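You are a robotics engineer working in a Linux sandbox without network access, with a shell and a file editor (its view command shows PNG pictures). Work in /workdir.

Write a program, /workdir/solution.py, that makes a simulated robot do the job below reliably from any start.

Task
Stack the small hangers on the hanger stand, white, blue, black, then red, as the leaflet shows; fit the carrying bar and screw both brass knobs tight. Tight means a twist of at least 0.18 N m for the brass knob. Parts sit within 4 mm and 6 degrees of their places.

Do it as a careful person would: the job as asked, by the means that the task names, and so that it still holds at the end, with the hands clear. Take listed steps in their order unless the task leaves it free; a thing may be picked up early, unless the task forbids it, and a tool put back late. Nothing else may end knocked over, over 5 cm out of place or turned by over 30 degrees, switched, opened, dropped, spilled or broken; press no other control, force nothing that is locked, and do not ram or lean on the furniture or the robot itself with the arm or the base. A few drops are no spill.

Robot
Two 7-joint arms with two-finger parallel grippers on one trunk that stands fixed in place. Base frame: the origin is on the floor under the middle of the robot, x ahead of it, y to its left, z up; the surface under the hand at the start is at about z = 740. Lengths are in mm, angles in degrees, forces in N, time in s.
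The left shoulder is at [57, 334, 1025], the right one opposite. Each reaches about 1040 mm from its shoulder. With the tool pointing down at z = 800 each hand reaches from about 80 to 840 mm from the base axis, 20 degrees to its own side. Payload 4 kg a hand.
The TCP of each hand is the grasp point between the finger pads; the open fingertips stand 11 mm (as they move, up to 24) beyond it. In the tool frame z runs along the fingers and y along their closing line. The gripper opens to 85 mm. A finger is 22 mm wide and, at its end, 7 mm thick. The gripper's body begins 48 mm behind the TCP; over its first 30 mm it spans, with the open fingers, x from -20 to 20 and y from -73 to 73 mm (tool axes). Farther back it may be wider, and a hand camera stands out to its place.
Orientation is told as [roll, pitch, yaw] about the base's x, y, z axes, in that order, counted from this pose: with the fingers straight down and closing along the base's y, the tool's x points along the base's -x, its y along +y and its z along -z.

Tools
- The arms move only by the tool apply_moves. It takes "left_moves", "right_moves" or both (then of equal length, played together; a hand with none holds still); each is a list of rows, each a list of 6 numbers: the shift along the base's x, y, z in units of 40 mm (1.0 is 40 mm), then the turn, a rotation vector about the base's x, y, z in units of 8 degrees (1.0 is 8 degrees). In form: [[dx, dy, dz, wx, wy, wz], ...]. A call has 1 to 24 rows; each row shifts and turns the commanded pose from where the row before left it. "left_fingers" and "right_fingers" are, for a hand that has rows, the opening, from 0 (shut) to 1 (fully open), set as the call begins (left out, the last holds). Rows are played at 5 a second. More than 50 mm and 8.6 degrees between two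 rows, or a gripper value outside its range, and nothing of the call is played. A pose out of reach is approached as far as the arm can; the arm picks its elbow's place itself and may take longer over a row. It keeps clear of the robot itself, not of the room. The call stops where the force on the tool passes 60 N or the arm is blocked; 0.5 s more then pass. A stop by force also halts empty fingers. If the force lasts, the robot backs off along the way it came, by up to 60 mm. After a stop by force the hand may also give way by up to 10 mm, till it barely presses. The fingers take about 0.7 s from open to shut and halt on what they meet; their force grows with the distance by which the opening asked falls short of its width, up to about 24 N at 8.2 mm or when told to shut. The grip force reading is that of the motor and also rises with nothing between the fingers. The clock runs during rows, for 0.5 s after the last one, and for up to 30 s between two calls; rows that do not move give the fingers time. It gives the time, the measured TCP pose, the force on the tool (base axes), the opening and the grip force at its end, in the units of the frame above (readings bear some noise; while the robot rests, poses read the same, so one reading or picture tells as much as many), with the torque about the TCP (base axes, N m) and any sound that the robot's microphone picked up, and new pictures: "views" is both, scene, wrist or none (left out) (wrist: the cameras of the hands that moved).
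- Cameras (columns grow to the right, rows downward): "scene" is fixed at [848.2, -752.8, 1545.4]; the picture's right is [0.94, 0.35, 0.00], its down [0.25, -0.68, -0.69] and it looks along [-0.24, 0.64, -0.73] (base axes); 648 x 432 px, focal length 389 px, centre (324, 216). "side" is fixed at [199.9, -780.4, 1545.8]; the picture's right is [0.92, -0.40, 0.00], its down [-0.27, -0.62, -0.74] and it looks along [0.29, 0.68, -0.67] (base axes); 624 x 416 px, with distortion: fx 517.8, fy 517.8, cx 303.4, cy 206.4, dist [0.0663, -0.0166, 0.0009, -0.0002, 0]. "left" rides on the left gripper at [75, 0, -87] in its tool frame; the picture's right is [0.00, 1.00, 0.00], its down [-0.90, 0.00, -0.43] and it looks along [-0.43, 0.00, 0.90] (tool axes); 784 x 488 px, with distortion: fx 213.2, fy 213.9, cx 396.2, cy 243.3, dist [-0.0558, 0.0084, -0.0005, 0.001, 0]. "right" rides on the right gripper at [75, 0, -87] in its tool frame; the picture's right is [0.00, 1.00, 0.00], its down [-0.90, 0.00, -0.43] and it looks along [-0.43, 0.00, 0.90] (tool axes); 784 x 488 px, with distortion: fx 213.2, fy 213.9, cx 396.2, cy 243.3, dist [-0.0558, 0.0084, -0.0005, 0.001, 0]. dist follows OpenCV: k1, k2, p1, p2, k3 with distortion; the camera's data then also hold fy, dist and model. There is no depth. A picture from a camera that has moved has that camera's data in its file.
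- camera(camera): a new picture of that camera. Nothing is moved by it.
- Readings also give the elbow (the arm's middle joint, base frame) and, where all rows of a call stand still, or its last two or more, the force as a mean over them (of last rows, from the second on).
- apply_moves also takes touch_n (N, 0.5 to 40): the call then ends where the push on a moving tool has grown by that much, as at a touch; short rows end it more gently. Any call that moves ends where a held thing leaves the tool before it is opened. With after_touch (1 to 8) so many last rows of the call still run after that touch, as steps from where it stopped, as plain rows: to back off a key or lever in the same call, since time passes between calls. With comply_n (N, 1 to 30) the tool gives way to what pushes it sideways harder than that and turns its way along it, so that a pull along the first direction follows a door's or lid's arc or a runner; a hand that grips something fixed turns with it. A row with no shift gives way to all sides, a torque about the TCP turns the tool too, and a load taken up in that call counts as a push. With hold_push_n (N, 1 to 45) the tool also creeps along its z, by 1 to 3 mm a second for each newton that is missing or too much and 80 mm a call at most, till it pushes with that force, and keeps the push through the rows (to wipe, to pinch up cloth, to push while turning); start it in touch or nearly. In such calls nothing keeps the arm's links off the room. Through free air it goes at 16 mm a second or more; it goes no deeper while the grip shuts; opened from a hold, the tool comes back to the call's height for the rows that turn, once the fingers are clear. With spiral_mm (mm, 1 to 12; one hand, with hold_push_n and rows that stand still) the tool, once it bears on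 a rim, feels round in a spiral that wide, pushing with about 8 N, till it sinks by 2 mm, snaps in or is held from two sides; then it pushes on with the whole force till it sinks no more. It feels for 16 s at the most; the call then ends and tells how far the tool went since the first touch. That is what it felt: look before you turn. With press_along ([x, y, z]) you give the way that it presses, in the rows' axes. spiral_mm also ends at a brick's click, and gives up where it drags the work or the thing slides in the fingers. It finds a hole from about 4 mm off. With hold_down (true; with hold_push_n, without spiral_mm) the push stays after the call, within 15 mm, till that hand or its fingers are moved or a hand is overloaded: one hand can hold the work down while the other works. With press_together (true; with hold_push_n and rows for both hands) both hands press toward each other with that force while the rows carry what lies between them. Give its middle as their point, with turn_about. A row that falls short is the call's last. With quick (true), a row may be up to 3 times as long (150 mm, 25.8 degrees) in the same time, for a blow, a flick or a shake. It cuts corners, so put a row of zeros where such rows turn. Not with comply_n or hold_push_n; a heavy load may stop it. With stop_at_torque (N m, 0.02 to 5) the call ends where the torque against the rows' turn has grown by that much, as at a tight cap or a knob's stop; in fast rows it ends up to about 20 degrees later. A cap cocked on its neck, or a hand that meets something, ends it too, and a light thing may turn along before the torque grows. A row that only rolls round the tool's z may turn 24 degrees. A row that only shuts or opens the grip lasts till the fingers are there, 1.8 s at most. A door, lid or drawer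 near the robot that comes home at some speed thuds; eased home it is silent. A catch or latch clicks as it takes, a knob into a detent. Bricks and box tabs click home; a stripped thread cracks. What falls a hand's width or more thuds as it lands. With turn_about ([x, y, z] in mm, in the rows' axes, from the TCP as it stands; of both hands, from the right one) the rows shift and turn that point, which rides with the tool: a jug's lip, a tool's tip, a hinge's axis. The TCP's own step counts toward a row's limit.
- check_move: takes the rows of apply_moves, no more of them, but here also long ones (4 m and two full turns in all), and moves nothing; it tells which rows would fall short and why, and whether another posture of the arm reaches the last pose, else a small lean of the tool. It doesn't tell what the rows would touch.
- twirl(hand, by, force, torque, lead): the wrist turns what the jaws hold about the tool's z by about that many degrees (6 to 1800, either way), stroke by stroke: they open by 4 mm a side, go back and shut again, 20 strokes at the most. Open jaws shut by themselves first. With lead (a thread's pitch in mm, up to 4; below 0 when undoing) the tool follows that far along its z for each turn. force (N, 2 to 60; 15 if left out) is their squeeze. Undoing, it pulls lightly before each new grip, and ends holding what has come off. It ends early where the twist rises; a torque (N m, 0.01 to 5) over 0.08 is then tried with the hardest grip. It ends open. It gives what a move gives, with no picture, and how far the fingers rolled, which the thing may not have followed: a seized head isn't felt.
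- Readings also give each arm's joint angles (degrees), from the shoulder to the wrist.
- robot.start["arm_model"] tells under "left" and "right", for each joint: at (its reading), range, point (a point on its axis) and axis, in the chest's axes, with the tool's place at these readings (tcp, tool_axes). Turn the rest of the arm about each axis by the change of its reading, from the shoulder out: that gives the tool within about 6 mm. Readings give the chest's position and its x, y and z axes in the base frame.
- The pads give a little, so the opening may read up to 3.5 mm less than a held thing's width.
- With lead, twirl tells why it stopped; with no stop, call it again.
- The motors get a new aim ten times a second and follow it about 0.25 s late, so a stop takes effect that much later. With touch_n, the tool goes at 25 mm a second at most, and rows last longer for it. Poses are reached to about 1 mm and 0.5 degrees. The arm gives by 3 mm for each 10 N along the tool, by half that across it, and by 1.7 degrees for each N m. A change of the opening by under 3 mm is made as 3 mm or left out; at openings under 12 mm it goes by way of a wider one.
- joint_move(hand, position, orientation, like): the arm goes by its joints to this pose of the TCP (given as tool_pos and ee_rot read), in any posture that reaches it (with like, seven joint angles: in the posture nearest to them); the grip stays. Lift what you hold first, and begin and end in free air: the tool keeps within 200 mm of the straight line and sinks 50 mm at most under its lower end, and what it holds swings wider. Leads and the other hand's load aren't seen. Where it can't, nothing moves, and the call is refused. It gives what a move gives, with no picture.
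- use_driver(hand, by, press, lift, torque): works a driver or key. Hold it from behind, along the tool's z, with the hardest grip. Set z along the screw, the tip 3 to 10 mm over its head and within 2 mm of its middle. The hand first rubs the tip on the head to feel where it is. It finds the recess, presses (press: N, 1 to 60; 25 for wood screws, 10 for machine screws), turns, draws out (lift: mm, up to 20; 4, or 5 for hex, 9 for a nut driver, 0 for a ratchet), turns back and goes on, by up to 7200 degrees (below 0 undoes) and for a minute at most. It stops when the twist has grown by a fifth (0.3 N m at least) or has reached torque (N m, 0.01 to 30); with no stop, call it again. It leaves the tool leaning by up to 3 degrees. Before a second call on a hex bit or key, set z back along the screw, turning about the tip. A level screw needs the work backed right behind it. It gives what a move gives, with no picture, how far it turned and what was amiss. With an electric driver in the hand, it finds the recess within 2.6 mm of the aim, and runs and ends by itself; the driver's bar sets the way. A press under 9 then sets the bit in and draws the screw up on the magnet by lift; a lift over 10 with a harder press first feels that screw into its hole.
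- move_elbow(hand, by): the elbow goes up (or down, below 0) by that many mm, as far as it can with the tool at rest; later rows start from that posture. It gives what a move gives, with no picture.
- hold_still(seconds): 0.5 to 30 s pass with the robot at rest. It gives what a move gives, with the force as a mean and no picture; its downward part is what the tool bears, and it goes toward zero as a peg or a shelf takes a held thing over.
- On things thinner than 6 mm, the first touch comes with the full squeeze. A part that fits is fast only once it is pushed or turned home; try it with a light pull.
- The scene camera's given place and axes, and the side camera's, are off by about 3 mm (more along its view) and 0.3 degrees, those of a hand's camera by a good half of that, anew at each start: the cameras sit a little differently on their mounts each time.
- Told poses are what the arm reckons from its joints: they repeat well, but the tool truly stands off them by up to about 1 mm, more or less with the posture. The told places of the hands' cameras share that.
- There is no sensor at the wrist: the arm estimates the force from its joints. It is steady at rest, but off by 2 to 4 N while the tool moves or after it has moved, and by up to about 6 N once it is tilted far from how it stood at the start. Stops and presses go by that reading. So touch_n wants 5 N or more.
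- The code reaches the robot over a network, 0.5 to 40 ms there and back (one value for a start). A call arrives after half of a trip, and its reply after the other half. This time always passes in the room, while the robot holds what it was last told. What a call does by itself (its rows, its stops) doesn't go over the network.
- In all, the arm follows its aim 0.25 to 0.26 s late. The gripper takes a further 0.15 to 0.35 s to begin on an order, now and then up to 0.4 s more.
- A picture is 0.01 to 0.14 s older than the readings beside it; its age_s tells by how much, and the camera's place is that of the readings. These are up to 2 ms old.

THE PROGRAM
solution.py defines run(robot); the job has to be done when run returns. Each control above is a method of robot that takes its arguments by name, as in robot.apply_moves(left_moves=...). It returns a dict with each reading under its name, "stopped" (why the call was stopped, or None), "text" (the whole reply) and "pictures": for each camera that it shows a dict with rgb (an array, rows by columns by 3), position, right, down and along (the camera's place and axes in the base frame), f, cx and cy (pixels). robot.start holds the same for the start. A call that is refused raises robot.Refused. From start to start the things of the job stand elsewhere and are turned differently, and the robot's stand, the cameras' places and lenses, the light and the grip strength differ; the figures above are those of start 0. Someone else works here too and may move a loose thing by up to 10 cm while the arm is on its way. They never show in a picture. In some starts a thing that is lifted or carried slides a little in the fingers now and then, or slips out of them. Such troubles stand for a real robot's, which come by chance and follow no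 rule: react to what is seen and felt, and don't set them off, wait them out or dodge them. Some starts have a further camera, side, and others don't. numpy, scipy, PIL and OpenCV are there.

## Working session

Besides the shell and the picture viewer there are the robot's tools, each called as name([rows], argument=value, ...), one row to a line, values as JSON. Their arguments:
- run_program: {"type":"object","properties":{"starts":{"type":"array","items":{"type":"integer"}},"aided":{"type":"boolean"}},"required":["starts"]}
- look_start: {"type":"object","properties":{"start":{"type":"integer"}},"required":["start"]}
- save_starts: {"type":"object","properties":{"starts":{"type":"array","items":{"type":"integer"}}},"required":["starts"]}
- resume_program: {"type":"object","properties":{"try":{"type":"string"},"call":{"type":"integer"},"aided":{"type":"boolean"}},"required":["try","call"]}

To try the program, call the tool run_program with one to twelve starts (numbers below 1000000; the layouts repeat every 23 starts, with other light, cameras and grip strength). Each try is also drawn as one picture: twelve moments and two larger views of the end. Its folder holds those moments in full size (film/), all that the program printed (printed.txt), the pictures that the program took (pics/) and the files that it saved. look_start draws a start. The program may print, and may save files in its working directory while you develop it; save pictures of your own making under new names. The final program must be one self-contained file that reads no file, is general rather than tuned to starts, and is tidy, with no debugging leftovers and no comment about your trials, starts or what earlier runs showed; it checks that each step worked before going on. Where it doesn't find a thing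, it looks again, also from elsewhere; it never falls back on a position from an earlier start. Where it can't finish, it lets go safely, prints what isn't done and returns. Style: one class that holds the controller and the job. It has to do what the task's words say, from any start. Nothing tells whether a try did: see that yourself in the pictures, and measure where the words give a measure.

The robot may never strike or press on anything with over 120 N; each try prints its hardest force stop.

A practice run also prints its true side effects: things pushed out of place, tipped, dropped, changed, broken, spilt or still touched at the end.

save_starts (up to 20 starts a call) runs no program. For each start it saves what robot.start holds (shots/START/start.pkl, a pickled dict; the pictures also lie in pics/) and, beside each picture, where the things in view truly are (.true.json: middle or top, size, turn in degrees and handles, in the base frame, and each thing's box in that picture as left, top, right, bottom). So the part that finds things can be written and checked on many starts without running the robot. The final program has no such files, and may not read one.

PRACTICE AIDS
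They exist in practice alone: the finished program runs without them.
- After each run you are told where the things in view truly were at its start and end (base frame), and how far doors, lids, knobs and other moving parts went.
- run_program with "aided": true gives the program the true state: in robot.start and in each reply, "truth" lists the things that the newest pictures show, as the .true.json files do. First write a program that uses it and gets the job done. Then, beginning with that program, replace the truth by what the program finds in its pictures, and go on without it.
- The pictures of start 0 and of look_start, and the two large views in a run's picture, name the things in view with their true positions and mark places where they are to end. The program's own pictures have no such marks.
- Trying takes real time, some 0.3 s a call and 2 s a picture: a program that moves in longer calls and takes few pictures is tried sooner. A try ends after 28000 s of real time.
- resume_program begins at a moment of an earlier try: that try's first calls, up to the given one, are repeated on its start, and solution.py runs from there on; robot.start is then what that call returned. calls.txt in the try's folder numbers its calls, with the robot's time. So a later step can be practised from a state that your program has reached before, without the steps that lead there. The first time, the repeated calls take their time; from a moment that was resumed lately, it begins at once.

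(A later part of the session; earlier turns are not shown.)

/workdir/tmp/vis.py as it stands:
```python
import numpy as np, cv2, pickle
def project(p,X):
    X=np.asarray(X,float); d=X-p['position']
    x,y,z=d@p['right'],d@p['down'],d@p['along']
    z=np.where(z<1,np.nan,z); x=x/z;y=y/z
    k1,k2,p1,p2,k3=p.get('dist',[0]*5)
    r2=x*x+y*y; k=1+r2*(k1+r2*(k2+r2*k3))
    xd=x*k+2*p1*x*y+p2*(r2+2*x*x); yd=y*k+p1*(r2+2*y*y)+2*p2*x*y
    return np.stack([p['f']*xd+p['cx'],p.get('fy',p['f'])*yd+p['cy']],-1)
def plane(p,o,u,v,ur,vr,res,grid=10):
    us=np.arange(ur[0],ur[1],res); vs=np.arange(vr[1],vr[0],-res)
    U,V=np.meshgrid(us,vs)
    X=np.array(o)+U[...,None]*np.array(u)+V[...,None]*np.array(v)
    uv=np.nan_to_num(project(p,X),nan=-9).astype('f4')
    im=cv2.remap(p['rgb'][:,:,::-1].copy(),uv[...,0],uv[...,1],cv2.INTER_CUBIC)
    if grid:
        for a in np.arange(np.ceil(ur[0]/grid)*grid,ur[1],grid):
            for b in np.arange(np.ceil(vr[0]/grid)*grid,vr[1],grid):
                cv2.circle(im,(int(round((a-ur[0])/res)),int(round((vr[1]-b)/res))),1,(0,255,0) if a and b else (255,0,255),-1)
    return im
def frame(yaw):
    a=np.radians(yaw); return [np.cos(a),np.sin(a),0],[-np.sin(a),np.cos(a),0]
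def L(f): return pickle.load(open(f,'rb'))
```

```bash
cd /workdir; cat src/f_find.py src/g_job.py src/z_run.py; cat tmp/dbg.py; cat tmp/off.py
```

```text
    # ------------------------------------------------------------------ finding things

    def find_room(self, views):
        """Finds the wall at the table's left end and the leaflet behind the parts."""
        step = sum(np.linalg.norm(np.gradient(v['tone'], axis=1), axis=-1) * cv2.erode(v['weight'], np.ones((1, 5)))
                   for v in views) / (sum(v['weight'] for v in views) + 1e-5)
        edge = np.median(cv2.dilate(step, np.ones((1, 5)))[(MAP_X > 300) & (MAP_X < 950)], 0) * (MAP_Y > 480)
        self.wall = MAP_Y[edge.argmax()] + 10 if edge.max() > .04 else MAP_Y[-1]
        allowed = (MAP_X[:, None] > 750) & (np.abs(MAP_Y) < 350)
        f, score = self.match('leaflet', self.colour_map(views, 'paper'), allowed, range(-110, -69, 2))
        if score > .4:
            self.where['leaflet'] = f

    def find(self, name, views, reach=np.inf):
        """Looks for a part on the table within `reach` of where it was. Notes and returns its frame, or None."""
        kind, known = self.kind(name), self.where.get(name)
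        cells = np.stack(np.broadcast_arrays(MAP_X[:, None], MAP_Y, TABLE + 5), -1)
        allowed = np.float32((cells[..., 1] < self.wall) & (cells[..., 1] > -560))
        if known is not None:
            away = np.linalg.norm(cells[..., :2] - known[:2, 3], axis=-1)
            allowed *= (away < reach) * (1 - np.minimum(away, 200) / 2000)
        for other in {'knob': KNOBS + ('leaflet',), 'bar': ('stand', 'leaflet')}.get(kind, ('leaflet',)):
            if other != name and other in self.where and other not in self.seated:
                allowed *= self.distance(other, self.where[other], cells) > 5
        riders = [part for part in self.seated if name == 'stand']
        evidence = np.max([self.colour_map(views, self.colour(part)) for part in [name] + riders], 0)
        rough, score = self.match(kind, evidence, allowed)
        fits = [self.fit(name, f, views, ON_TABLE, ignore=riders if f is rough else ())
                for f in (known, rough if score > .25 else None) if f is not None]
        f, count, share = max(fits, key=lambda result: result[1] * result[2], default=(None, 0, 0))
        if share < .45 or count < (12 if kind == 'knob' else 50):
            return None
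        self.note(name, f)
        return self.where[name]

    def note(self, name, f):
        """Notes where a part lies on the table; what sits on the stand goes with it."""
        x, y, _ = self.place(f, (0, 0, SHOULDER if name == 'stand' else 0))
        self.where[name] = f = self.frame(x, y, TABLE, yaw=self.heading(f))
        if name == 'stand':
            self.where.update({part: f @ seat for part, seat in self.seated.items()})

    def survey(self):
        """Looks over the whole table with both hands and finds all that isn't on the stand yet."""
        views = []
        for places in (((470, 240, 1040, 0), (670, 240, 1010, -20)), ((380, 330, 990, 10), (600, 80, 1020, -10))):
            for hand in HANDS:
                replies = []
                for x, y, z, pitch in places:
                    self.follow(hand, self.unwrapped(hand, (x, y * SIDE[hand], z, 0, pitch, 20 * SIDE[hand])), 85)
                    self.move(hand, rest=1, views='wrist')
                    replies.append(self.last)
                self.park(hand)
                if hand not in self.mount:
                    self.calibrate(hand, replies)
                views += [self.make_view(reply, hand) for reply in replies]
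                self.lens[hand] = views[-1]
                self.blind.update({(hand, kind): self.blind_costs(hand, kind) for kind in WIDTH})
            self.find_room(views)
            loose = [name for name in ('stand', 'bar') + HANGERS + KNOBS if name not in self.seated]
            for name in loose[1:]:
                self.where.pop(name, None)
            missing = [name for name in loose if self.find(name, views) is None]
            if not missing:
                return
        raise RuntimeError('cannot find: ' + ', '.join(missing))

    def measure_load(self, view):
        """Finds how the part sits in the fingers now."""
        name, held = self.load
        pads = np.linalg.inv(held) @ self.frame(z=TIP - 4)
        prior = view['tool'] @ held
        starts = [prior @ pads @ self.frame(x, pitch=pitch) @ np.linalg.inv(pads)
                  for x, pitch in itertools.product((0, -6, 6, -12, 12), (0, -5, 5, -10, 10))]
        f, count, share = self.fit(name, prior, [view], IN_HAND[self.kind(name)], starts, tuple(self.where), pivot=pads)
        if share < .35:
            raise RuntimeError(f'the {name} is not seen in the hand')
        self.load = name, np.linalg.inv(view['tool']) @ f
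        view['load'] = {name: f}
        return f

    def viewpoint(self, hand, pose):
        """A pose near this one, turned alike, from which the camera sees both posts past the hand and its load."""
        stand, back = self.where['stand'], self.frame(yaw=pose[5])[:3, :3]
        marks = self.place(stand, [(x, y, z) for x in (POST, -POST) for y in (-10, 10) for z in (60, 80, 100, 125)])
        best, least = pose, np.inf
        for shift in itertools.product((0, 60, 120, 170, -60), (0, 45, -45, 90, -90), (15, 60)):
            there = pose + np.r_[back @ shift, 0, 0, 0]
            strain = self.strain(hand, there[None])[0]
            if strain <= 1 and self.room(there[None], 30, load=self.load)[0] > 12:
                view = dict(self.lens[hand], frame=self.tool(there) @ self.mount[hand])
                others = {self.load[0]: self.tool(there) @ self.load[1]}
                seen = self.in_sight(view, marks, others, 5).reshape(2, -1).mean(1)
                cost = np.linalg.norm(shift) / 250 + strain / 5 - 2 * seen.min() - seen.max()
                if cost < least:
                    best, least = there, cost
        return best

    # ------------------------------------------------------------------ handling parts

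    def seat(self, name, post=1):
        """A part's frame in the stand's when it is in place."""
        if name in HANGERS:
            return self.frame(z=PLATE + HEIGHT['hanger'] * HANGERS.index(name))
        return self.frame(z=SHOULDER) if name == 'bar' else self.frame(post * POST, 0, SHOULDER + HEIGHT['bar'])

    def apart(self, name, f, g):
        """How far (mm) and by how much of a turn (degrees) two frames of a part differ."""
        change = np.linalg.inv(f) @ g
        turn = 0 if name in KNOBS else np.abs([self.heading(twin) for twin in self.twins(name, change)]).min()
        return np.linalg.norm(change[:3, 3]), max(turn, self.lean(change))

    def lower(self, hand, pose):
        """Comes down gently till the pose or a touch. Returns the height that is left."""
        self.move(hand, pose, pace=4, touch_n=7, rest=1)
        return self.pose(hand)[2] - pose[2]

    def pick(self, name, hand, grip, twin):
        """Takes a part from the table. Returns False if it has to be planned anew."""
        kind, expected = self.kind(name), self.twins(name, self.where[name])[twin]
        taking, holding = self.grips[kind][0][grip], self.grips[kind][1][grip]
        self.travel(hand, self.pose_for(hand, self.frame(z=45) @ expected @ taking), OPENING[kind])
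        found = self.find(name, [self.look(hand)], 130)
        if found is None:
            raise RuntimeError(f'the {name} is not where it was')
        shift, turn = self.apart(name, expected, found)
        if shift > 8 or turn > 5:
            return False
        source = min(self.twins(name, found), key=lambda f: np.linalg.norm(f - expected))
        pose = self.pose_for(hand, source @ taking)
        self.move(hand, pose + (0, 0, 26, 0, 0, 0), pace=15)
        self.settle(hand, pose + (0, 0, 26, 0, 0, 0))
        if self.lower(hand, pose) > 2.5:
            raise RuntimeError(f'the fingers met something over the {name}')
        if not -3.5 < self.grip(hand, 0) - WIDTH[kind] < 3:
            raise RuntimeError(f'the fingers did not close on the {name}')
        self.load = name, np.linalg.inv(holding)
        del self.where[name]
        self.move(hand, self.shifted(hand, z=45), pace=10)
        self.measure_load(self.look(hand))
        return True

    def over(self, hand, goal, rise):
        """The hand's pose that holds its load so high over the goal."""
        return self.pose_for(hand, self.frame(z=rise) @ goal @ np.linalg.inv(self.load[1]))

    def let_go(self, hand, rise):
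        kind = self.kind(self.load[0])
        self.where[self.load[0]] = self.tool(self.pose(hand)) @ self.load[1]
        self.load = None
        self.grip(hand, OPENING[kind])
        self.move(hand, self.shifted(hand, z=rise), pace=15)

    def put_down(self, hand, goal):
        """Lays the load on the table."""
        name = self.load[0]
        self.travel(hand, self.over(hand, goal, 45))
        self.measure_load(self.look(hand))
        self.move(hand, self.over(hand, goal, 12), pace=15)
        self.lower(hand, self.over(hand, goal, -.5))
        self.let_go(hand, 45)
        if self.find(name, [self.look(hand)], 60) is None:
            raise RuntimeError(f'the {name} is not where it was laid')

    def aim(self, hand, seat):
        """Brings the load just over the studs, going by pictures that show it together with the stand."""
        rise = STUD + 12 - seat[2, 3]
        for _ in range(4):
            self.travel(hand, self.viewpoint(hand, self.over(hand, self.where['stand'] @ seat, rise)))
            far = self.look(hand)
            self.measure_load(far)
            before = self.where['stand']
            stand = self.find('stand', [far], 130)
            if stand is None:
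                raise RuntimeError('the stand is not where it was')
            if self.apart('stand', before, stand)[0] > 15:
                continue
            self.travel(hand, self.over(hand, stand @ seat, rise))
            near = self.look(hand)
            self.measure_load(near)
            _, _, share = self.fit('stand', stand, [near], (1.5, 1.5, 1, .1, .1, .5))
            if share > .35:
                self.note('stand', self.fit('stand', stand, [far, near], ON_TABLE, radii=(2, 1.5, 1.5))[0])
                self.settle(hand, self.over(hand, self.where['stand'] @ seat, rise))
                return
        raise RuntimeError('the stand cannot be measured')

    def thread_on(self, hand, seat):
        """Lowers a hanger or the bar over both posts to its seat. Returns False, lifted clear, if it catches."""
        goal = self.where['stand'] @ seat
        top = self.over(hand, goal, STUD + 12 - seat[2, 3])
        halfway = (SHOULDER - 20 if self.load[0] in HANGERS else STUD - 16) - seat[2, 3]
        for rise, slack in ((halfway, 2), (-.5, 3)):
            short = self.lower(hand, self.over(hand, goal, rise))
            shift, turn = self.apart(self.load[0], self.frame(z=rise) @ goal, self.measure_load(self.look(hand)))
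            if short > slack or turn > 3 or shift > 5:
                self.move(hand, top, pace=8)
                return False
        return True

    def confirm(self, name, seat, views):
        """Whether the pictures show a part in its seat."""
        goal = self.where['stand'] @ seat
        f, count, share = self.fit(name, goal, views, (3, 3, 2, 2, 2, 2), ignore=('stand',))
        shift, turn = self.apart(name, goal, f)
        return share > .3 and shift < 4 and turn < 4

    def mount_flat(self, hand, seat):
        name = self.load[0]
        for _ in range(4):
            self.aim(hand, seat)
            if self.thread_on(hand, seat):
                break
        else:
            raise RuntimeError(f'the {name} does not go over the posts')
        self.let_go(hand, max(45, STUD - 30 - seat[2, 3]))
        if not self.confirm(name, seat, [self.look(hand)]):
            raise RuntimeError(f'the {name} is not seen in its place')

    def mount_knob(self, hand, seat):
        name = self.load[0]
        for _ in range(4):
            self.aim(hand, seat)
            goal = self.where['stand'] @ seat
            if self.lower(hand, self.over(hand, goal, 4)) < 6:
                break
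            self.move(hand, self.shifted(hand, z=14), pace=8)
        else:
            raise RuntimeError(f'the {name} does not go on its stud')
        centre = self.over(hand, goal, 0)
        self.load = None
        for _ in range(5):
            stopped = self.call('twirl', hand=hand, by=720, force=20, torque=.25, lead=1.25)
            if stopped:
                break
            self.settle(hand, np.r_[centre[:2], self.pose(hand)[2], 0, 0, self.pose(hand)[5]])
        self.move(hand, self.shifted(hand, z=45), pace=15, gap=OPENING['knob'])
        self.where[name] = goal
        if not self.confirm(name, seat, [self.look(hand)]):
            raise RuntimeError(f'the {name} is not seen in its place')

    def slide(self, name, shift):
        """Slides a part over the table with the shut fingers pressed on its top."""
        _, hand, pose = self.press_poses(name, shift)
        expected = self.where[name]
        self.travel(hand, pose + (0, 0, 45, 0, 0, 0), 0)
        found = self.find(name, [self.look(hand)], 130)
        if found is None:
            raise RuntimeError(f'the {name} is not where it was')
        away, turn = self.apart(name, expected, found)
        if away > 8 or turn > 5:
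            return
        pose[:2] += found[:2, 3] - expected[:2, 3]
        self.move(hand, pose + (0, 0, 10, 0, 0, 0), pace=15)
        self.settle(hand, pose + (0, 0, 10, 0, 0, 0))
        self.move(hand, pose - (0, 0, 4 if name == 'stand' else 2.5, 0, 0, 0), pace=3, rest=1)
        self.move(hand, self.shifted(hand, *shift), pace=5, rest=1)
        self.move(hand, self.shifted(hand, z=50), pace=15)
        self.note(name, self.frame(*shift) @ found)
        if self.find(name, [self.look(hand)], 130) is None:
            raise RuntimeError(f'the {name} is not where it was slid')

    # ------------------------------------------------------------------ the job

    def knob_cost(self, stand, post):
        """The least cost at which a hand can screw a knob on this post."""
        return min(self.put_costs(hand, KNOBS[0], stand @ self.seat(KNOBS[0], post)).min() for hand in HANDS)

    def bring_stand(self):
        """Slides the stand a little nearer if a hand couldn't stand upright over one of its studs."""
        for _ in range(3):
            stand = self.where['stand']
            if max(self.knob_cost(stand, post) for post in (1, -1)) < 1.3:
                return
            shifts = [(max(self.knob_cost(self.frame(*shift) @ stand, post) for post in (1, -1))
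                       + np.linalg.norm(shift) / 40, shift) for shift in self.slides('stand', 120)]
            cost, shift = min(shifts, key=lambda option: option[0], default=(np.inf, None))
            if cost == np.inf:
                return
            self.slide('stand', shift)

    def relay(self, name, put_costs):
        """Carries a part to a free place from which it can be taken to its seat."""
        headings = [0] if name in KNOBS else range(0, 360, 45)
        for goal in itertools.islice(self.free_places(name, headings), 40):
            if self.choose(name, goal, put_costs)[0] < 4:
                plan = self.choose(name, self.where[name], {h: self.put_costs(h, name, goal) for h in HANDS})
                if plan[0] < np.inf:
                    if self.pick(name, *plan[1:4]):
                        self.put_down(plan[1], self.twins(name, goal)[plan[4]])
                    return
        raise RuntimeError(f'the {name} cannot be reached')

    def fetch(self, name, seat):
        """Gets a part into a hand that can take it to its seat. Returns the hand, and the seat as it will be met."""
        for _ in range(6):
            put_costs = {hand: self.put_costs(hand, name, self.where['stand'] @ seat) for hand in HANDS}
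            plan = self.choose(name, self.where[name], put_costs)
            if plan[0] > 4.5 and name not in KNOBS:
                options = [(self.choose(name, self.frame(*shift) @ self.where[name], put_costs)[0]
                            + 1 + np.linalg.norm(shift) / 150, shift) for shift in self.slides(name, 150)]
                options.sort(key=lambda option: option[0])
                shift = next((shift for cost, shift in options
                              if cost < plan[0] and self.press_poses(name, shift)[0] < np.inf), None)
                if shift is not None:
                    self.slide(name, shift)
                    continue
            if plan[0] == np.inf:
                self.relay(name, put_costs)
            elif self.pick(name, *plan[1:4]):
                return plan[1], self.twins(name, seat)[plan[4]]
        raise RuntimeError(f'the {name} could not be taken')

    def free_post(self, name):
        """The post for a knob: one without a knob, and best so that each knob is near the hand that needs it."""
        taken = [np.sign(self.seated[knob][0, 3]) for knob in KNOBS if knob in self.seated]
        if taken:
            return -taken[0]
        other = KNOBS[name == KNOBS[0]]
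        return 1 if (self.where[name][1, 3] - self.where[other][1, 3]) * self.where['stand'][1, 0] > 0 else -1

    def install(self, name):
        self.bring_stand()
        if name == 'bar':
            for knob in KNOBS:
                if self.where[knob][0, 3] > 720:
                    goal = self.where['stand'] @ self.seat(knob, self.free_post(knob))
                    self.relay(knob, {hand: self.put_costs(hand, knob, goal) for hand in HANDS})
        hand, seat = self.fetch(name, self.seat(name, self.free_post(name) if name in KNOBS else 1))
        (self.mount_knob if name in KNOBS else self.mount_flat)(hand, seat)
        self.seated[name] = seat

    def run(self):
        self.survey()
        for name in HANGERS + ('bar',) + KNOBS:
            self.install(name)
        for hand in HANDS:
            self.park(hand)


def run(robot):
    Caddy(robot).run()


import pickle, sys, time, traceback
np.set_printoptions(precision=1, suppress=True, linewidth=200)
def P6(f): return np.r_[f[:3,3],Rotation.from_matrix(f[:3,:3]).as_euler('xyz',degrees=True)]
class Dev(Caddy):
    n=0; k=0
    def __init__(s,robot):
        s.log=open('log.txt','w'); super().__init__(robot); s.worst=1e9; s.truth=[]
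    def say(s,*a): print(f"[{s.n} t{s.last['time']:.0f}]",*a,file=s.log,flush=True)
    def call(s,control,**a):
        st=super().call(control,**a); s.n+=1; l=s.last
        h=a.get('hand') or ('left' if 'left_moves' in a else 'right')
        s.worst=min(s.worst,s.wall-l['left_elbow'][1])
        s.say('   .',control,h,len(a.get(h+'_moves',[])),s.read_pose(l,h),'F',np.array(l[h+'_force']),'Tz',l[h+'_ft_torque'][2],'gap',l[h+'_finger_gap'],l[h+'_grip_force'],'q7',l[h+'_joint angles'][6],'%.0f'%s.posture(h,s.pose(h)[None])[2][0],'el',np.array(l[h+'_elbow']),st or '',l.get('fingers rolled',''),[x for x in l['text'].split('\n') if 'sound' in x or 'heard' in x or 'microph' in x] or '')
        if l.get('truth'): s.truth=l['truth']
        return st
    def make_view(s,reply,hand):
        v=super().make_view(reply,hand); s.k+=1; v['id']=s.k
        pickle.dump(dict(reply={k:x for k,x in reply.items() if k!='text'},hand=hand,mount=s.mount[hand],where=dict(s.where),load=s.load,seated=dict(s.seated),call=s.n),open(f'v{s.k:03}.pkl','wb'))
        return v
    def err(s,name,f):
        kind=s.kind(name); nm={'hanger':'small hanger','knob':'brass knob','bar':'carrying bar','stand':'hanger stand'}[kind]
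        c=s.place(f,{'hanger':(0,60.5,5),'knob':(0,0,11),'bar':(0,0,6),'stand':(0,28,60)}[kind])
        T=[t for t in s.truth if t['name']==nm]
        if not T: return ''
        t=min(T,key=lambda t:np.linalg.norm(c-t['centre']))
        return f"err {c-t['centre']} {0 if kind=='knob' else (s.heading(f)-t['yaw']+90)%180-90:.1f} tilt {t['tilt']}"
    def fit(s,name,prior,views,*a,**k):
        f,c,sh=super().fit(name,prior,views,*a,**k)
        s.say(' fit',sys._getframe(1).f_code.co_name,name,[v['id'] for v in views],P6(f),'d',P6(np.linalg.inv(prior)@f),f'n{c:.0f} sh{sh:.2f}',s.err(name,f))
        return f,c,sh
    def match(s,kind,*a,**k):
        f,sc=super().match(kind,*a,**k); s.say(' match',kind,P6(f),f'{sc:.2f}'); return f,sc
    def pick(s,name,hand,grip,twin):
        s.say('PICK',name,hand,s.poses_of(s.grips[s.kind(name)][0][grip])[0]); return super().pick(name,hand,grip,twin)
def wrapm(n):
    def g(s,*a,**k):
        s.say(n.upper(),*[x if not isinstance(x,np.ndarray) or x.ndim<2 else P6(x) for x in a if not isinstance(x,dict)]); r=getattr(Caddy,n)(s,*a,**k)
        if n in('thread_on','confirm','lower'): s.say(n,'->',r)
        return r
    setattr(Dev,n,g)
for n in('slide','relay','aim','thread_on','confirm','install','survey','lower','put_down','recover'):
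    if hasattr(Caddy,n): wrapm(n)
def run(robot):
    d=Dev(robot); t0=time.process_time()
    try: d.run()
    except Exception as e:
        d.say(traceback.format_exc()); print('EXC',repr(e))
    print('seated',len(d.seated),'wall',d.wall,'elbow gap',round(d.worst),'cpu',round(time.process_time()-t0))
import sys,time; sys.path.insert(0,'/workdir/tmp')
from vis import L
from truth import truth
import glob
exec(''.join(open(f).read() for f in sorted(glob.glob('/workdir/src/[a-y]_*.py'))))
np.set_printoptions(precision=2,suppress=True,linewidth=170)
def blank():
    c=Caddy.__new__(Caddy); c.shapes=c.make_shapes()
    m=np.eye(4); a=np.arcsin(.430); m[:3]=np.c_[[0,1,0],[-np.cos(a),0,-np.sin(a)],[-np.sin(a),0,np.cos(a)],[75.1,0,-87.5]]
    c.mount={'left':m.copy(),'right':m.copy()}; return c
def true_frames(T):
    F={}
    H=sorted([t for t in T if t['name']=='small hanger'],key=lambda t:(t['centre'][1]>0,t['centre'][0]))
    for t,n in zip(H,('white','red','black','blue')): F[n]=Caddy.frame(*t['centre'][:2],740,yaw=t['yaw'])@Caddy.frame(0,-60.5)
    K=list(KNOBS)
    for t in T:
        f=Caddy.frame(*t['centre'][:2],740,yaw=t['yaw'])
        if t['name']=='hanger stand': F['stand']=f@Caddy.frame(0,-28)
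        if t['name']=='carrying bar': F['bar']=f
        if t['name']=='brass knob' and K: F[K.pop(0)]=f
    return F
def asreply(p,h='right'):
    return {'pictures':{h:p},h+'_tool_pos':p['tool'][0],h+'_ee_rot':p['tool'][1],h+'_finger_gap':p['tool'][2]}
def draw(c,view,items,others={},z=1,im=None):
    if im is None:
        im=np.uint8(np.clip(view['rgb']*[170,130,90],0,255))[:,:,::-1].copy(); im[view['free']==0,0]+=60
        im=cv2.resize(im,None,fx=z,fy=z,interpolation=cv2.INTER_CUBIC)
    for n,f in items.items():
        p,nr,co=c.visible_edges(n,f,view,{k:v for k,v in others.items() if k!=n})
        if not len(p): continue
        uv=c.project(view,c.place(f,p)); o,w=c.edge_offsets(view,uv,nr,co,1.5)
        for q,a,b in zip(uv,o,w):
            cv2.circle(im,tuple(np.int32((q+.5)*z)),0 if z<2 else 1,(0,255,0) if b>.5 and abs(a)<1 else (0,0,255),-1)
    return im
def cal(c,s):
    R=[L(f) for f in (f'/workdir/shots/{s}/start.pkl',f'/workdir/runs/012_start{s}/v1.pkl',f'/workdir/runs/012_start{s}/v2.pkl')]
    for h in HANDS: c.calibrate(h,R)
    return R
def pose(f): return np.r_[f[:3,3],Rotation.from_matrix(f[:3,:3]).as_euler('xyz',degrees=True)]
```

```bash
cd /workdir; python3 - <<'E'
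import re
s=open('tmp/dbg.py').read()
s=s.replace("for x in a if not isinstance(x,dict)]","for x in a if not isinstance(x,(dict,list))]")
open('tmp/dbg.py','w').write(s)
E
ls runs/014_start9 | head -80; grep '^\[' runs/014_start9/log.txt | grep -v '\]    \.' | cut -c1-200 | sed -n '20,200p'
```

```text
calls.txt
film
film.png
log.txt
pics
printed.txt
solution.py
v001.pkl
v002.pkl
v003.pkl
v004.pkl
v005.pkl
v006.pkl
v007.pkl
v008.pkl
v009.pkl
v010.pkl
v011.pkl
v012.pkl
v013.pkl
v014.pkl
v015.pkl
v016.pkl
v017.pkl
v018.pkl
v019.pkl
v020.pkl
v021.pkl
v022.pkl
v023.pkl
v024.pkl
v025.pkl
v026.pkl
v027.pkl
v028.pkl
v029.pkl
v030.pkl
v031.pkl
v032.pkl
v033.pkl
v034.pkl
v035.pkl
v036.pkl
v037.pkl
v038.pkl
v039.pkl
v040.pkl
v041.pkl
v042.pkl
v043.pkl
v044.pkl
v045.pkl
v046.pkl
v047.pkl
v048.pkl
v049.pkl
v050.pkl
v051.pkl
v052.pkl
v053.pkl
[12 t18] PICK white right [  0.  -13.   25.5   0.    0.    0. ]
[14 t27]  match hanger [ 596. -300.  740.    0.    0.   72.] 0.80
[14 t27]  fit find white [9] [ 596.  -299.6  741.1    0.     0.1   72.2] d [-1.5 -1.4  1.1  0.   0.1 -0. ] n385 sh0.94 err [ 0.4 -2.1  1.1] 0.2 tilt 0
[14 t27]  fit find white [9] [ 596.  -299.6  741.1    0.     0.1   72.2] d [0.4 0.1 1.1 0.  0.1 0.2] n385 sh0.94 err [ 0.4 -2.1  1.1] 0.2 tilt 0
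[19 t32] LOWER right [ 608.4 -303.6  765.5    0.     0.  -287.8]
[20 t34] lower -> 0.39999999999997726
[23 t38]  fit measure_load white [10] [ 595.9 -299.2  785.4    0.     0.8   72.3] d [ 0.8 -0.   0.2 -0.2  0.9  0.1] n271 sh0.94 err [ 0.3 -1.8  0.4] 0.3 tilt 0
[23 t38] AIM right [ 0.  0. 20.  0.  0.  0.]
[26 t46]  fit measure_load white [11] [648.2   0.4 933.3  -0.2   0.2 -88.3] d [ 0.2 -0.1  0.3 -0.1  0.1  0. ] n193 sh0.68 err [-0.3  1.2  1. ] -0.3 tilt 1
[26 t46]  match stand [554.  60. 740.   0.   0. -87.] 0.73
[26 t46]  fit find stand [11] [555.7  56.7 739.6   0.   -0.  -88. ] d [-0.7 -0.3 -0.4  0.  -0.  -0.1] n234 sh0.73 err [-0.3 -0.3 -0.4] 0.0 tilt 0
[26 t46]  fit find stand [11] [555.7  56.9 739.8   0.   -0.  -87.9] d [ 3.2  1.6 -0.2  0.  -0.  -0.9] n235 sh0.74 err [-0.3 -0.1 -0.2] 0.1 tilt 0
[28 t49]  fit measure_load white [12] [555.9  56.4 873.   -0.1  -0.1 -87.8] d [-0.   0.1 -0.1  0.  -0.1  0. ] n229 sh0.81 err [-0.6  0.8  0.9] 0.2 tilt 1
[28 t49]  fit aim stand [12] [555.6  56.5 739.2  -0.    0.  -88.1] d [ 0.4 -0.1 -0.8 -0.   0.  -0.2] n155 sh0.68 err [-0.4 -0.6 -0.8] -0.1 tilt 0
[28 t49]  fit aim stand [11, 12] [555.6  56.6 739.2  -0.1   0.  -88.1] d [ 0.3 -0.1 -0.8 -0.1  0.  -0.2] n389 sh0.71 err [-0.4 -0.5 -0.8] -0.1 tilt 0
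[32 t53] THREAD_ON right [ 0.  0. 20.  0.  0.  0.]
[32 t53] LOWER right [542.6  57.5 840.1   0.3  -0.9 -88.3]
[33 t57] lower -> 0.6158871710184712
[34 t58]  fit measure_load white [13] [555.7  56.5 816.    0.1  -0.3 -88.2] d [-0.  -0.   0.   0.   0.1  0.1] n258 sh0.91 err [-0.8  0.4  1.1] -0.2 tilt 1
[34 t58] LOWER right [542.6  57.5 784.6   0.3  -1.  -88.3]
[35 t62] lower -> 1.1429660515665319
[36 t63]  fit measure_load white [14] [555.9  57.5 760.6   0.    0.7 -88.2] d [-0.2  0.   0.2  0.2  0.2 -0. ] n267 sh0.94 err [-0.6  0.3  0.7] -0.2 tilt 0
[36 t63] thread_on -> True
[39 t68] CONFIRM white [ 0.  0. 20.  0.  0.  0.] [{'f': 213.2, 'cx': 396.2, 'cy': 243.3, 'fy': 213.9, 'dist': array([-0.1,  0. , -0. ,  0. ,  0. ]), 'tool': array([[ -0. ,   1. ,   0. , 542.5],
[39 t68]  fit confirm white [15] [555.4  57.7 761.9  -0.2   0.6 -88.3] d [-1.2 -0.3  1.9 -0.2  0.6 -0.2] n374 sh0.91 err [-1.1  0.5  1.7] -0.3 tilt 0
[39 t68] confirm -> True
[39 t68] INSTALL blue
[39 t68] PICK blue left [  0.  -13.   25.5   0.    0.  180. ]
[43 t76]  match hanger [743. 366. 740.   0.   0. -87.] 0.79
[43 t76]  fit find blue [16] [743.9 365.9 741.2   0.   -0.  -87.5] d [ 0.   0.5  1.2  0.  -0.  -0. ] n384 sh0.94 err [ 0.3 -1.5  1.2] 0.5 tilt 0
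[43 t76]  fit find blue [16] [743.9 365.9 741.2   0.   -0.  -87.5] d [ 0.2  0.9  1.2  0.  -0.  -0.5] n383 sh0.94 err [ 0.3 -1.5  1.2] 0.5 tilt 0
[48 t81] LOWER left [ 730.9  365.3  765.5    0.     0.  -267.5]
[49 t83] lower -> 0.0
[52 t87]  fit measure_load blue [17] [744.5 365.9 785.2   0.1  -0.6 -87.3] d [ 0.3  0.1  0.2  0.2 -0.6  0. ] n238 sh0.95 err [-0.1 -1.1  0.3] -0.3 tilt 0
[52 t87] AIM left [ 0.  0. 30.  0.  0.  0.]
[54 t92]  fit measure_load blue [18] [645.6  60.1 933.3  -0.2  -0.3 -88.1] d [-0.1 -0.   0.  -0.1 -0.1  0. ] n233 sh0.93 err [ 0.1 -0.9  1.1] -0.1 tilt 1
[54 t92]  match stand [557.  54. 740.   0.   0. -87.] 0.59
[54 t92]  fit find stand [18] [556.9  56.1 738.9   0.1  -0.  -88. ] d [ 0.5  1.2 -1.1  0.1 -0.   0.1] n216 sh0.82 err [ 0.8 -0.9 -1.1] -0.0 tilt 0
[54 t92]  fit find stand [18] [556.9  56.  738.7   0.1  -0.1 -88. ] d [-2.  -0.  -1.3  0.1 -0.1 -1. ] n229 sh0.81 err [ 0.8 -1.  -1.3] -0.0 tilt 0
[56 t95]  fit measure_load blue [19] [556.8  56.3 872.8   0.2   0.2 -88.1] d [-0.1  0.   0.  -0.  -0.  -0. ] n238 sh0.95 err [-0.8 -0.7  1. ] -0.1 tilt 1
[56 t95]  fit aim stand [19] [556.2  56.3 739.2   0.   -0.  -87.9] d [-0.3 -0.5 -0.8  0.  -0.   0.1] n138 sh0.79 err [ 0.2 -0.7 -0.8] 0.1 tilt 0
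[56 t95]  fit aim stand [18, 19] [556.7  56.1 738.1   0.1  -0.  -88. ] d [-0.  -0.1 -1.9  0.1 -0.   0. ] n362 sh0.82 err [ 0.5 -0.9 -1.8] -0.0 tilt 0
[56 t95] THREAD_ON left [ 0.  0. 30.  0.  0.  0.]
[56 t95] LOWER left [ 543.4   55.6  840.3    0.1   -0.7 -268.1]
[57 t100] lower -> 0.9426006704983365
[58 t100]  fit measure_load blue [20] [556.6  56.2 815.7  -0.3  -0.2 -88. ] d [-0.2  0.1 -0.2  0.  -0.1  0. ] n239 sh0.95 err [ 0.1 -0.7  0.4] -0.0 tilt 1
[58 t100] LOWER left [ 543.3   55.4  794.9    0.1   -0.8 -268.1]
[59 t104] lower -> 1.0507824863763062
[60 t105]  fit measure_load blue [21] [556.6  55.4 770.8   0.2  -0.6 -87.9] d [ 0.1 -0.   0.2  0.1 -0.   0.1] n217 sh0.87 err [ 0.1 -0.3  1. ] 0.1 tilt 0
[60 t105] thread_on -> True
[63 t110] CONFIRM blue [ 0.  0. 30.  0.  0.  0.] [{'f': 213.2, 'cx': 396.2, 'cy': 243.3, 'fy': 213.9, 'dist': array([-0.1,  0. , -0. ,  0. ,  0. ]), 'tool': array([[  0. ,  -1. ,  -0. , 543.3],
[63 t110]  fit confirm blue [22] [556.8  54.8 771.5  -0.1  -0.3 -87.8] d [ 1.3  0.2  1.5 -0.1 -0.3  0.2] n345 sh0.84 err [-0.8 -0.8  1.4] 0.2 tilt 0
[63 t110] confirm -> True
[63 t110] INSTALL black
[63 t110] PICK black left [  0.  -13.   25.5   0.    0.  180. ]
[66 t117]  match hanger [599. 393. 740.   0.   0.  87.] 0.81
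[66 t117]  fit find black [23] [597.1 392.1 741.3   0.   -0.1  87.2] d [ 2.6 -1.4  1.3  0.  -0.1  0.1] n311 sh0.76 err [0.7 1.1 1.3] 0.2 tilt 0
[66 t117]  fit find black [23] [597.1 392.1 741.3   0.   -0.1  87.2] d [-1.   1.8  1.3  0.  -0.1  0.2] n311 sh0.76 err [0.7 1.1 1.3] 0.2 tilt 0
[68 t119] LOWER left [610.1 391.4 765.5   0.    0.  -92.8]
[69 t122] lower -> 0.20000000000004547
[72 t126]  fit measure_load black [24] [596.7 391.2 785.2   0.2  -0.7  87.4] d [-0.5  0.2  0.2  0.3 -0.4  0.1] n236 sh0.93 err [0.3 0.9 0.3] 0.4 tilt 0
[72 t126] AIM left [ 0.  0. 40.  0.  0.  0.]
[74 t132]  fit measure_load black [25] [647.2  60.2 932.5  -0.4   0.  -87.9] d [-0.1 -0.  -0.2  0.  -0.2  0. ] n226 sh0.89 err [-0.3 -0.6  0.1] 0.1 tilt 1
[74 t132]  match stand [557.  54. 740.   0.   0. -87.] 0.65
[74 t132]  fit find stand [25] [556.9  56.6 740.1   0.   -0.  -87.6] d [-0.4  0.4  0.1  0.  -0.   0.4] n122 sh0.78 err [ 0.8 -0.2  0.1] 0.4 tilt 0
[74 t132]  fit find stand [25] [556.9  56.1 738.7   0.   -0.1 -87.9] d [-2.1  0.  -1.3  0.  -0.1 -0.9] n238 sh0.84 err [ 0.8 -0.8 -1.3] 0.1 tilt 0
[76 t135]  fit measure_load black [26] [557.1  56.7 872.9   0.2   0.1 -88.1] d [-0.3  0.1  0.  -0.1 -0.1 -0.1] n208 sh0.83 err [-0.5 -0.3  0.1] -0.1 tilt 1
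[76 t135]  fit aim stand [26] [556.2  56.3 739.3   0.   -0.  -87.9] d [-0.1 -0.6 -0.7  0.  -0.   0. ] n140 sh0.82 err [ 0.1 -0.7 -0.7] 0.1 tilt 0
[76 t135]  fit aim stand [25, 26] [556.4  56.  738.6   0.1   0.  -87.9] d [ 0.2 -0.4 -1.4  0.1  0.  -0. ] n266 sh0.81 err [ 0.4 -1.  -1.3] 0.1 tilt 0
[80 t140] THREAD_ON left [ 0.  0. 40.  0.  0.  0.]
[80 t140] LOWER left [ 543.2   54.4  840.6    0.2   -0.6 -267.9]
[81 t143] lower -> 0.23971295563490003
[82 t144]  fit measure_load black [27] [556.3  55.3 815.6   0.    0.1 -88.1] d [ 0.1  0.  -0.1 -0.1  0.  -0.1] n160 sh0.64 err [-0.3 -0.7  0.6] -0.1 tilt 1
[82 t144] LOWER left [ 543.1   54.4  805.1    0.1   -0.6 -267.9]
[83 t147] lower -> 1.602615098673141
[84 t148]  fit measure_load black [28] [556.5  55.7 781.    0.   -0.1 -87.6] d [ 0.4 -0.   0.1  0.1  0.3  0.1] n124 sh0.49 err [-0.  -0.8  0. ] 0.4 tilt 0
[84 t148] thread_on -> True
[87 t153] CONFIRM black [ 0.  0. 40.  0.  0.  0.] [{'f': 213.2, 'cx': 396.2, 'cy': 243.3, 'fy': 213.9, 'dist': array([-0.1,  0. , -0. ,  0. ,  0. ]), 'tool': array([[  0. ,  -1. ,  -0. , 542.6],
[87 t153]  fit confirm black [29] [556.2  56.  780.3   0.2  -0.3 -87.6] d [-0.  -0.1  0.3  0.2 -0.3  0.3] n194 sh0.47 err [-0.3 -1.5  0.5] 0.4 tilt 0
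[87 t153] confirm -> True
[87 t153] INSTALL red
[87 t153] PICK red right [  0.  -13.   25.5   0.    0.    0. ]
[91 t161]  match hanger [ 692. -237.  740.    0.    0.  -90.] 0.81
[91 t161]  fit find red [30] [ 692.  -236.2  740.2    0.     0.   -90.3] d [-1.   0.9  0.2  0.   0.   0.1] n364 sh0.90 err [0.5 0.4 0.2] -0.3 tilt 0
[91 t161]  fit find red [30] [ 691.9 -236.2  740.2    0.     0.   -90.3] d [-0.8 -0.1  0.2  0.   0.  -0.3] n364 sh0.90 err [0.4 0.5 0.2] -0.3 tilt 0
[96 t166] LOWER right [ 679.  -236.1  765.5    0.     0.   -90.3]
[97 t168] lower -> 0.10000000000002274
[100 t172]  fit measure_load red [31] [ 692.2 -236.3  785.2    0.1    0.8  -90.1] d [-0.4  0.1  0.2  0.2  0.9  0.1] n251 sh0.87 err [-0.3  0.5  0.3] -0.1 tilt 0
[100 t172] AIM right [ 0.  0. 50.  0.  0.  0.]
[102 t176]  fit measure_load red [32] [647.3  -1.2 933.8   0.1   0.4 -88. ] d [ 0.1 -0.1  0.1 -0.1  0.3  0.1] n237 sh0.83 err [-0.2 -0.1 -0.1] 0.0 tilt 1
[102 t176]  match stand [554.  60. 740.   0.   0. -87.] 0.66
[102 t176]  fit find stand [32] [555.8  56.9 739.9   0.   -0.  -87.7] d [-0.9 -0.6 -0.1  0.  -0.   0.2] n108 sh0.60 err [-0.3 -0.  -0.1] 0.3 tilt 0
[102 t176]  fit find stand [32] [554.9  56.9 741.8  -0.   -0.  -87.8] d [ 3.1  0.8  1.8 -0.  -0.  -0.8] n199 sh0.64 err [-1.1 -0.   1.7] 0.2 tilt 0
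[104 t180]  fit measure_load red [33] [555.5  57.1 872.3   0.   -0.1 -88.1] d [-0.   0.1 -0.1  0.  -0.4 -0.1] n234 sh0.82 err [0.  0.1 0.3] -0.1 tilt 1
[104 t180]  fit aim stand [33] [555.3  56.1 739.9  -0.    0.  -88.1] d [ 0.8  0.4 -0.1 -0.   0.  -0.3] n147 sh0.78 err [-0.7 -1.  -0.1] -0.1 tilt 0
[104 t180]  fit aim stand [32, 33] [555.5  56.4 739.5  -0.    0.  -88. ] d [ 0.5  0.5 -0.5 -0.   0.  -0.1] n259 sh0.71 err [-0.5 -0.6 -0.5] 0.0 tilt 0
[108 t184] THREAD_ON right [ 0.  0. 50.  0.  0.  0.]
[108 t184] LOWER right [542.5  56.  840.3  -0.1  -0.9 -88.1]
[109 t188] lower -> -0.19098392598220926
[110 t188]  fit measure_load red [34] [555.8  56.7 814.8   0.1   0.1 -88.1] d [ 0.  -0.  -0.  -0.1 -0.1  0. ] n208 sh0.73 err [ 0.3  0.7 -0.1] -0.1 tilt 1
[110 t188] LOWER right [542.5  56.  814.8  -0.   -0.8 -88.1]
[111 t191] lower -> 0.8881356268565241
[112 t192]  fit measure_load red [35] [555.8  58.4 790.9   0.1  -0.2 -88. ] d [-1.1 -0.1  0.4 -0.  -0.6  0.1] n182 sh0.64 err [-0.7  1.5  1. ] -0.0 tilt 0
[112 t192] thread_on -> True
[115 t196] CONFIRM red [ 0.  0. 50.  0.  0.  0.] [{'f': 213.2, 'cx': 396.2, 'cy': 243.3, 'fy': 213.9, 'dist': array([-0.1,  0. , -0. ,  0. ,  0. ]), 'tool': array([[ -0. ,   1. ,  -0. , 542.9],
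[115 t196]  fit confirm red [36] [556.3  56.3 790.3   0.1   0.2 -87.3] d [0.1 0.7 0.3 0.1 0.2 0.6] n255 sh0.63 err [-0.3  1.1  0.5] 0.7 tilt 0
[115 t196] confirm -> True
[115 t196] INSTALL bar
[115 t196] PICK bar left [-33.    0.   27.8   0.  -20.    0. ]
[119 t206]  match bar [770.  72. 740.   0.   0. -78.] 0.69
[119 t206]  fit find bar [37] [767.4  71.6 738.7  -0.    0.  -76.3] d [-1.  -0.3 -1.3 -0.   0.  -0.1] n156 sh0.62 err [-0.6 -0.4 -1.3] -0.3 tilt 0
[119 t206]  fit find bar [37] [769.8  73.5 739.1  -0.    0.  -77.8] d [-1.5  0.1 -0.9 -0.   0.   0.2] n102 sh0.41 err [ 1.8  1.5 -0.9] -1.8 tilt 0
[123 t210] LOWER left [759.6 103.7 767.8  -0.  -20.  -76.3]
[124 t212] lower -> 0.25500183494887096
[127 t217]  fit measure_load bar [38] [767.   71.8 784.1  -0.3   0.2 -76.4] d [ 0.2 -0.1 -1.2 -0.1  0.3  0. ] n200 sh0.96 err [ 0.  -0.2 -0.9] -0.4 tilt 0
[127 t217] AIM left [ 0.  0. 95.  0.  0.  0.]
[129 t220]  fit measure_load bar [39] [646.2  59.5 932.3   0.2   0.  -87.6] d [ 0.5 -0.1 -0.  -0.   0.  -0. ] n135 sh0.62 err [ 0.2 -0.5 -1.7] 0.4 tilt 1
[129 t220]  match stand [542.  21. 740.   0.   0. -90.] 0.45
[129 t220]  fit find stand [39] [555.6  57.1 739.3   0.   -0.  -88.1] d [-0.7  0.1 -0.7  0.  -0.  -0.2] n130 sh0.73 err [-0.4  0.  -0.7] -0.1 tilt 0
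[129 t220]  fit find stand [39] [546.7  22.4 740.8   0.   -0.  -87.1] d [-1.4  4.7  0.8  0.  -0.   2.9] n150 sh0.49 err [ -9.4 -34.2   0.8] 0.9 tilt 0
[131 t223]  fit measure_load bar [40] [555.2  57.5 874.5  -0.2   0.2 -88.5] d [-0.3  0.   0.5 -0.1  0.2 -0.1] n150 sh0.72 err [ 0.2 -0.5 -1.5] -0.5 tilt 0
[131 t223]  fit aim stand [40] [554.9  57.  739.8  -0.   -0.  -88.2] d [ 0.1 -0.7 -0.2 -0.  -0.  -0.1] n45 sh0.79 err [-1.1 -0.1 -0.2] -0.2 tilt 0
[131 t223]  fit aim stand [39, 40] [555.2  57.  738.8  -0.   -0.  -88. ] d [ 0.1 -0.4 -1.2 -0.  -0.   0.1] n181 sh0.76 err [-0.7 -0.1 -1.2] -0.0 tilt 0
[135 t227] THREAD_ON left [ 0.  0. 95.  0.  0.  0.]
[135 t227] LOWER left [554.1  90.6 873.3   0.2 -20.5 -88. ]
[136 t229] lower -> 0.34550417791410837
[137 t230]  fit measure_load bar [41] [555.9  57.7 845.7   0.    0.2 -88. ] d [-0.2  0.1  0.   0.   0.2  0. ] n151 sh0.73 err [-0.1 -0.3 -1.3] 0.0 tilt 1
[137 t230] LOWER left [554.1  90.5 862.6   0.2 -20.8 -88. ]
[138 t231] lower -> 0.5984447643774047
[139 t232]  fit measure_load bar [42] [556.   55.9 834.3  -0.3   0.2 -87.9] d [ 1.1 -0.1 -0.5 -0.  -0.2  0.1] n170 sh0.78 err [ 0.  -1.1 -1.7] 0.1 tilt 0
[139 t232] thread_on -> True
[142 t236] CONFIRM bar [ 0.  0. 95.  0.  0.  0.] [{'f': 213.2, 'cx': 396.2, 'cy': 243.3, 'fy': 213.9, 'dist': array([-0.1,  0. , -0. ,  0. ,  0. ]), 'tool': array([[ -0. ,   1. ,   0. , 553.9],
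[142 t236]  fit confirm bar [43] [554.9  57.4 836.4  -0.1   1.2 -87.5] d [-0.4 -0.4  1.4 -0.1  1.2  0.5] n147 sh0.59 err [-1.1  0.3  1.3] 0.5 tilt 0
[142 t236] confirm -> True
[142 t236] INSTALL first knob
[142 t236] PICK first knob left [ 0.  0. 27.  0.  0.  0.]
[145 t245]  match knob [476. 120. 740.   0.   0.   0.] 0.99
[145 t245]  fit find first knob [44] [476.3 119.2 739.9   0.   -0.   -0. ] d [ 2.   2.7 -0.1  0.  -0.  -0.1] n31 sh0.51 err [ 1.3  1.2 -0.1] 0.0 tilt 0
[145 t245]  fit find first knob [44] [476.3 119.2 739.9  -0.   -0.   -0.1] d [ 0.3 -0.8 -0.1 -0.  -0.  -0.1] n31 sh0.51 err [ 1.3  1.2 -0.1] 0.0 tilt 0
[150 t249] LOWER left [ 476.3  119.2  767.     0.     0.  -300.1]
[151 t251] lower -> 0.2999999999999545
[154 t256]  fit measure_load first knob [45] [476.6 119.5 785.3   0.2  -0.1  59.8] d [ 0.2 -0.1  0.  -0.   0.1 -0. ] n27 sh0.54 err [1.6 1.4 0.3] 0.0 tilt 0
[154 t256] AIM left [-122.    0.  108.    0.    0.  165.]
[156 t258]  fit measure_load first knob [46] [449.9 140.7 933.3  -0.4   0.2  76.7] d [ 0.  -0.   0.  -0.   0.1 -0. ] n27 sh0.54 err [0.8 1.8 0.3] 0.0 tilt 0
[156 t258]  match stand [608. 111. 740.   0.   0.  93.] 0.44
[156 t258]  fit find stand [46] [557.8  55.  739.8   0.    0.  -87.8] d [ 2.1  2.4 -0.2  0.   0.   0.2] n132 sh0.87 err [ 1.7 -1.9 -0.2] 0.2 tilt 0
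[156 t258]  fit find stand [46] [609.8 105.4 739.8   0.    0.   96.2] d [-5.7 -1.5 -0.2  0.   0.   3.2] n87 sh0.22 err [-2.1 44.3 -0.2] 4.2 tilt 0
[158 t261]  fit measure_load first knob [47] [553.2 178.1 872.2   0.2   0.3  77.2] d [ 0.6 -0.2  0.1 -0.   0.  -0. ] n23 sh0.45 err [1.2 2.2 0.2] 0.0 tilt 0
[158 t261]  fit aim stand [47] [556.4  54.8 740.    0.   -0.  -88. ] d [ 0.1 -1.4  0.   0.  -0.  -0.1] n81 sh0.99 err [ 0.4 -2.2  0. ] 0.0 tilt 0
[158 t261]  fit aim stand [46, 47] [556.9  54.5 741.3   0.   -0.  -87.6] d [ 0.4 -0.8  1.3  0.  -0.   0.2] n216 sh0.89 err [ 0.9 -2.3  1.3] 0.4 tilt 0
[162 t265] LOWER left [ 551.4  175.6  878.9    0.    -0.2 -282.6]
[163 t267] lower -> 9.632494022060541
[164 t268] AIM left [-122.    0.  108.    0.    0.  165.]
[166 t270]  fit measure_load first knob [48] [450.3 137.9 932.5   0.1  -0.1  77.3] d [-0.6  0.1 -0.   0.   0.   0. ] n28 sh0.54 err [0.3 1.8 0.5] 0.0 tilt 0
[166 t270]  match stand [608. 111. 740.   0.   0.  93.] 0.44
[166 t270]  fit find stand [48] [557.9  55.6 740.    0.   -0.  -87.8] d [-1.   1.   0.   0.  -0.  -0.2] n136 sh0.88 err [ 1.9 -1.3  0. ] 0.2 tilt 0
[166 t270]  fit find stand [48] [609.6 108.4 739.7   0.   -0.   96.2] d [-2.7 -1.4 -0.3  0.  -0.   3.2] n83 sh0.21 err [-2.3 47.4 -0.3] 4.2 tilt 0
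[168 t273]  fit measure_load first knob [49] [553.2 178.1 873.4   0.1  -0.1  77.3] d [ 0.5 -0.2  0.  -0.   0.  -0. ] n25 sh0.48 err [1.3 2.1 0.4] 0.0 tilt 0
[168 t273]  fit aim stand [49] [556.5  55.  739.9   0.   -0.  -87.9] d [ 0.6 -1.4 -0.1  0.  -0.  -0.1] n77 sh0.99 err [ 0.5 -2.  -0.1] 0.1 tilt 0
[168 t273]  fit aim stand [48, 49] [557.   55.5 741.6   0.   -0.  -87.6] d [ 0.1 -0.9  1.6  0.  -0.   0.2] n212 sh0.86 err [ 0.9 -1.3  1.6] 0.4 tilt 0
[172 t277] LOWER left [ 551.2  176.7  878.9    0.    -0.2 -282.6]
[173 t279] lower -> 9.64133328129219
[174 t280] AIM left [-122.    0.  108.    0.    0.  165.]
[176 t282]  fit measure_load first knob [50] [450.7 138.9 932.4   0.1  -0.1  77.2] d [-0.5  0.2 -0.   0.   0.   0. ] n27 sh0.54 err [0.7 1.9 0.4] 0.0 tilt 1
[176 t282]  match stand [608. 111. 740.   0.   0.  93.] 0.44
[176 t282]  fit find stand [50] [557.7  55.3 739.9   0.   -0.  -87.8] d [ 0.3  0.8 -0.1  0.  -0.  -0.2] n135 sh0.89 err [ 1.7 -1.7 -0.1] 0.2 tilt 0
[176 t282]  fit find stand [50] [609.4 107.5 739.7   0.    0.   96.2] d [-3.5 -1.3 -0.3  0.   0.   3.2] n80 sh0.20 err [-2.4 46.5 -0.3] 4.2 tilt 0
[178 t285]  fit measure_load first knob [51] [553.2 177.3 873.6  -0.2   0.1  77.1] d [ 0.5 -0.2  0.  -0.  -0.  -0. ] n25 sh0.49 err [1.1 2.4 0.6] 0.0 tilt 0
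[178 t285]  fit aim stand [51] [556.1  54.8 739.9   0.   -0.  -88. ] d [ 0.5 -1.6 -0.1  0.  -0.  -0.1] n79 sh0.99 err [ 0.  -2.2 -0.1] 0.0 tilt 0
[178 t285]  fit aim stand [50, 51] [556.8  55.  741.2   0.   -0.  -87.6] d [ 0.3 -0.9  1.2  0.  -0.   0.3] n202 sh0.83 err [ 0.8 -1.8  1.2] 0.4 tilt 0
[182 t290] LOWER left [ 551.   176.1  878.8    0.    -0.2 -282.6]
[183 t291] lower -> 9.576996873460644
[184 t292] AIM left [-122.    0.  108.    0.    0.  165.]
[186 t294]  fit measure_load first knob [52] [450.7 137.4 933.   -0.1   0.2  77.4] d [-0.5  0.2 -0.   0.   0.   0. ] n28 sh0.54 err [ 0.7  1.5 -0. ] 0.0 tilt 0
[186 t294]  match stand [608. 111. 740.   0.   0.  93.] 0.44
[186 t294]  fit find stand [52] [557.7  55.2 739.8   0.    0.  -87.9] d [-0.2  1.  -0.2  0.   0.  -0.3] n134 sh0.87 err [ 1.7 -1.8 -0.2] 0.1 tilt 0
[186 t294]  fit find stand [52] [609.5 107.7 739.6   0.    0.   96.3] d [-3.4 -1.3 -0.4  0.   0.   3.3] n82 sh0.21 err [-2.4 46.6 -0.4] 4.3 tilt 0
[188 t297]  fit measure_load first knob [53] [552.2 174.8 872.3  -0.1   0.2  77.4] d [-2.4 -0.  -0.5 -0.  -0.1 -0. ] n24 sh0.48 err [ 0.2 -0.2 -0.7] 0.0 tilt 0
[188 t297]  fit aim stand [53] [556.3  54.8 740.    0.   -0.  -87.9] d [ 0.4 -1.4 -0.   0.  -0.  -0.1] n80 sh0.99 err [ 0.3 -2.2 -0. ] 0.1 tilt 0
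[188 t297]  fit aim stand [52, 53] [556.8  54.9 741.2   0.   -0.  -87.6] d [ 0.2 -0.9  1.2  0.  -0.   0.2] n215 sh0.89 err [ 0.7 -1.9  1.2] 0.4 tilt 0
[192 t302] LOWER left [ 551.9  178.9  879.3    0.    -0.2 -282.6]
```

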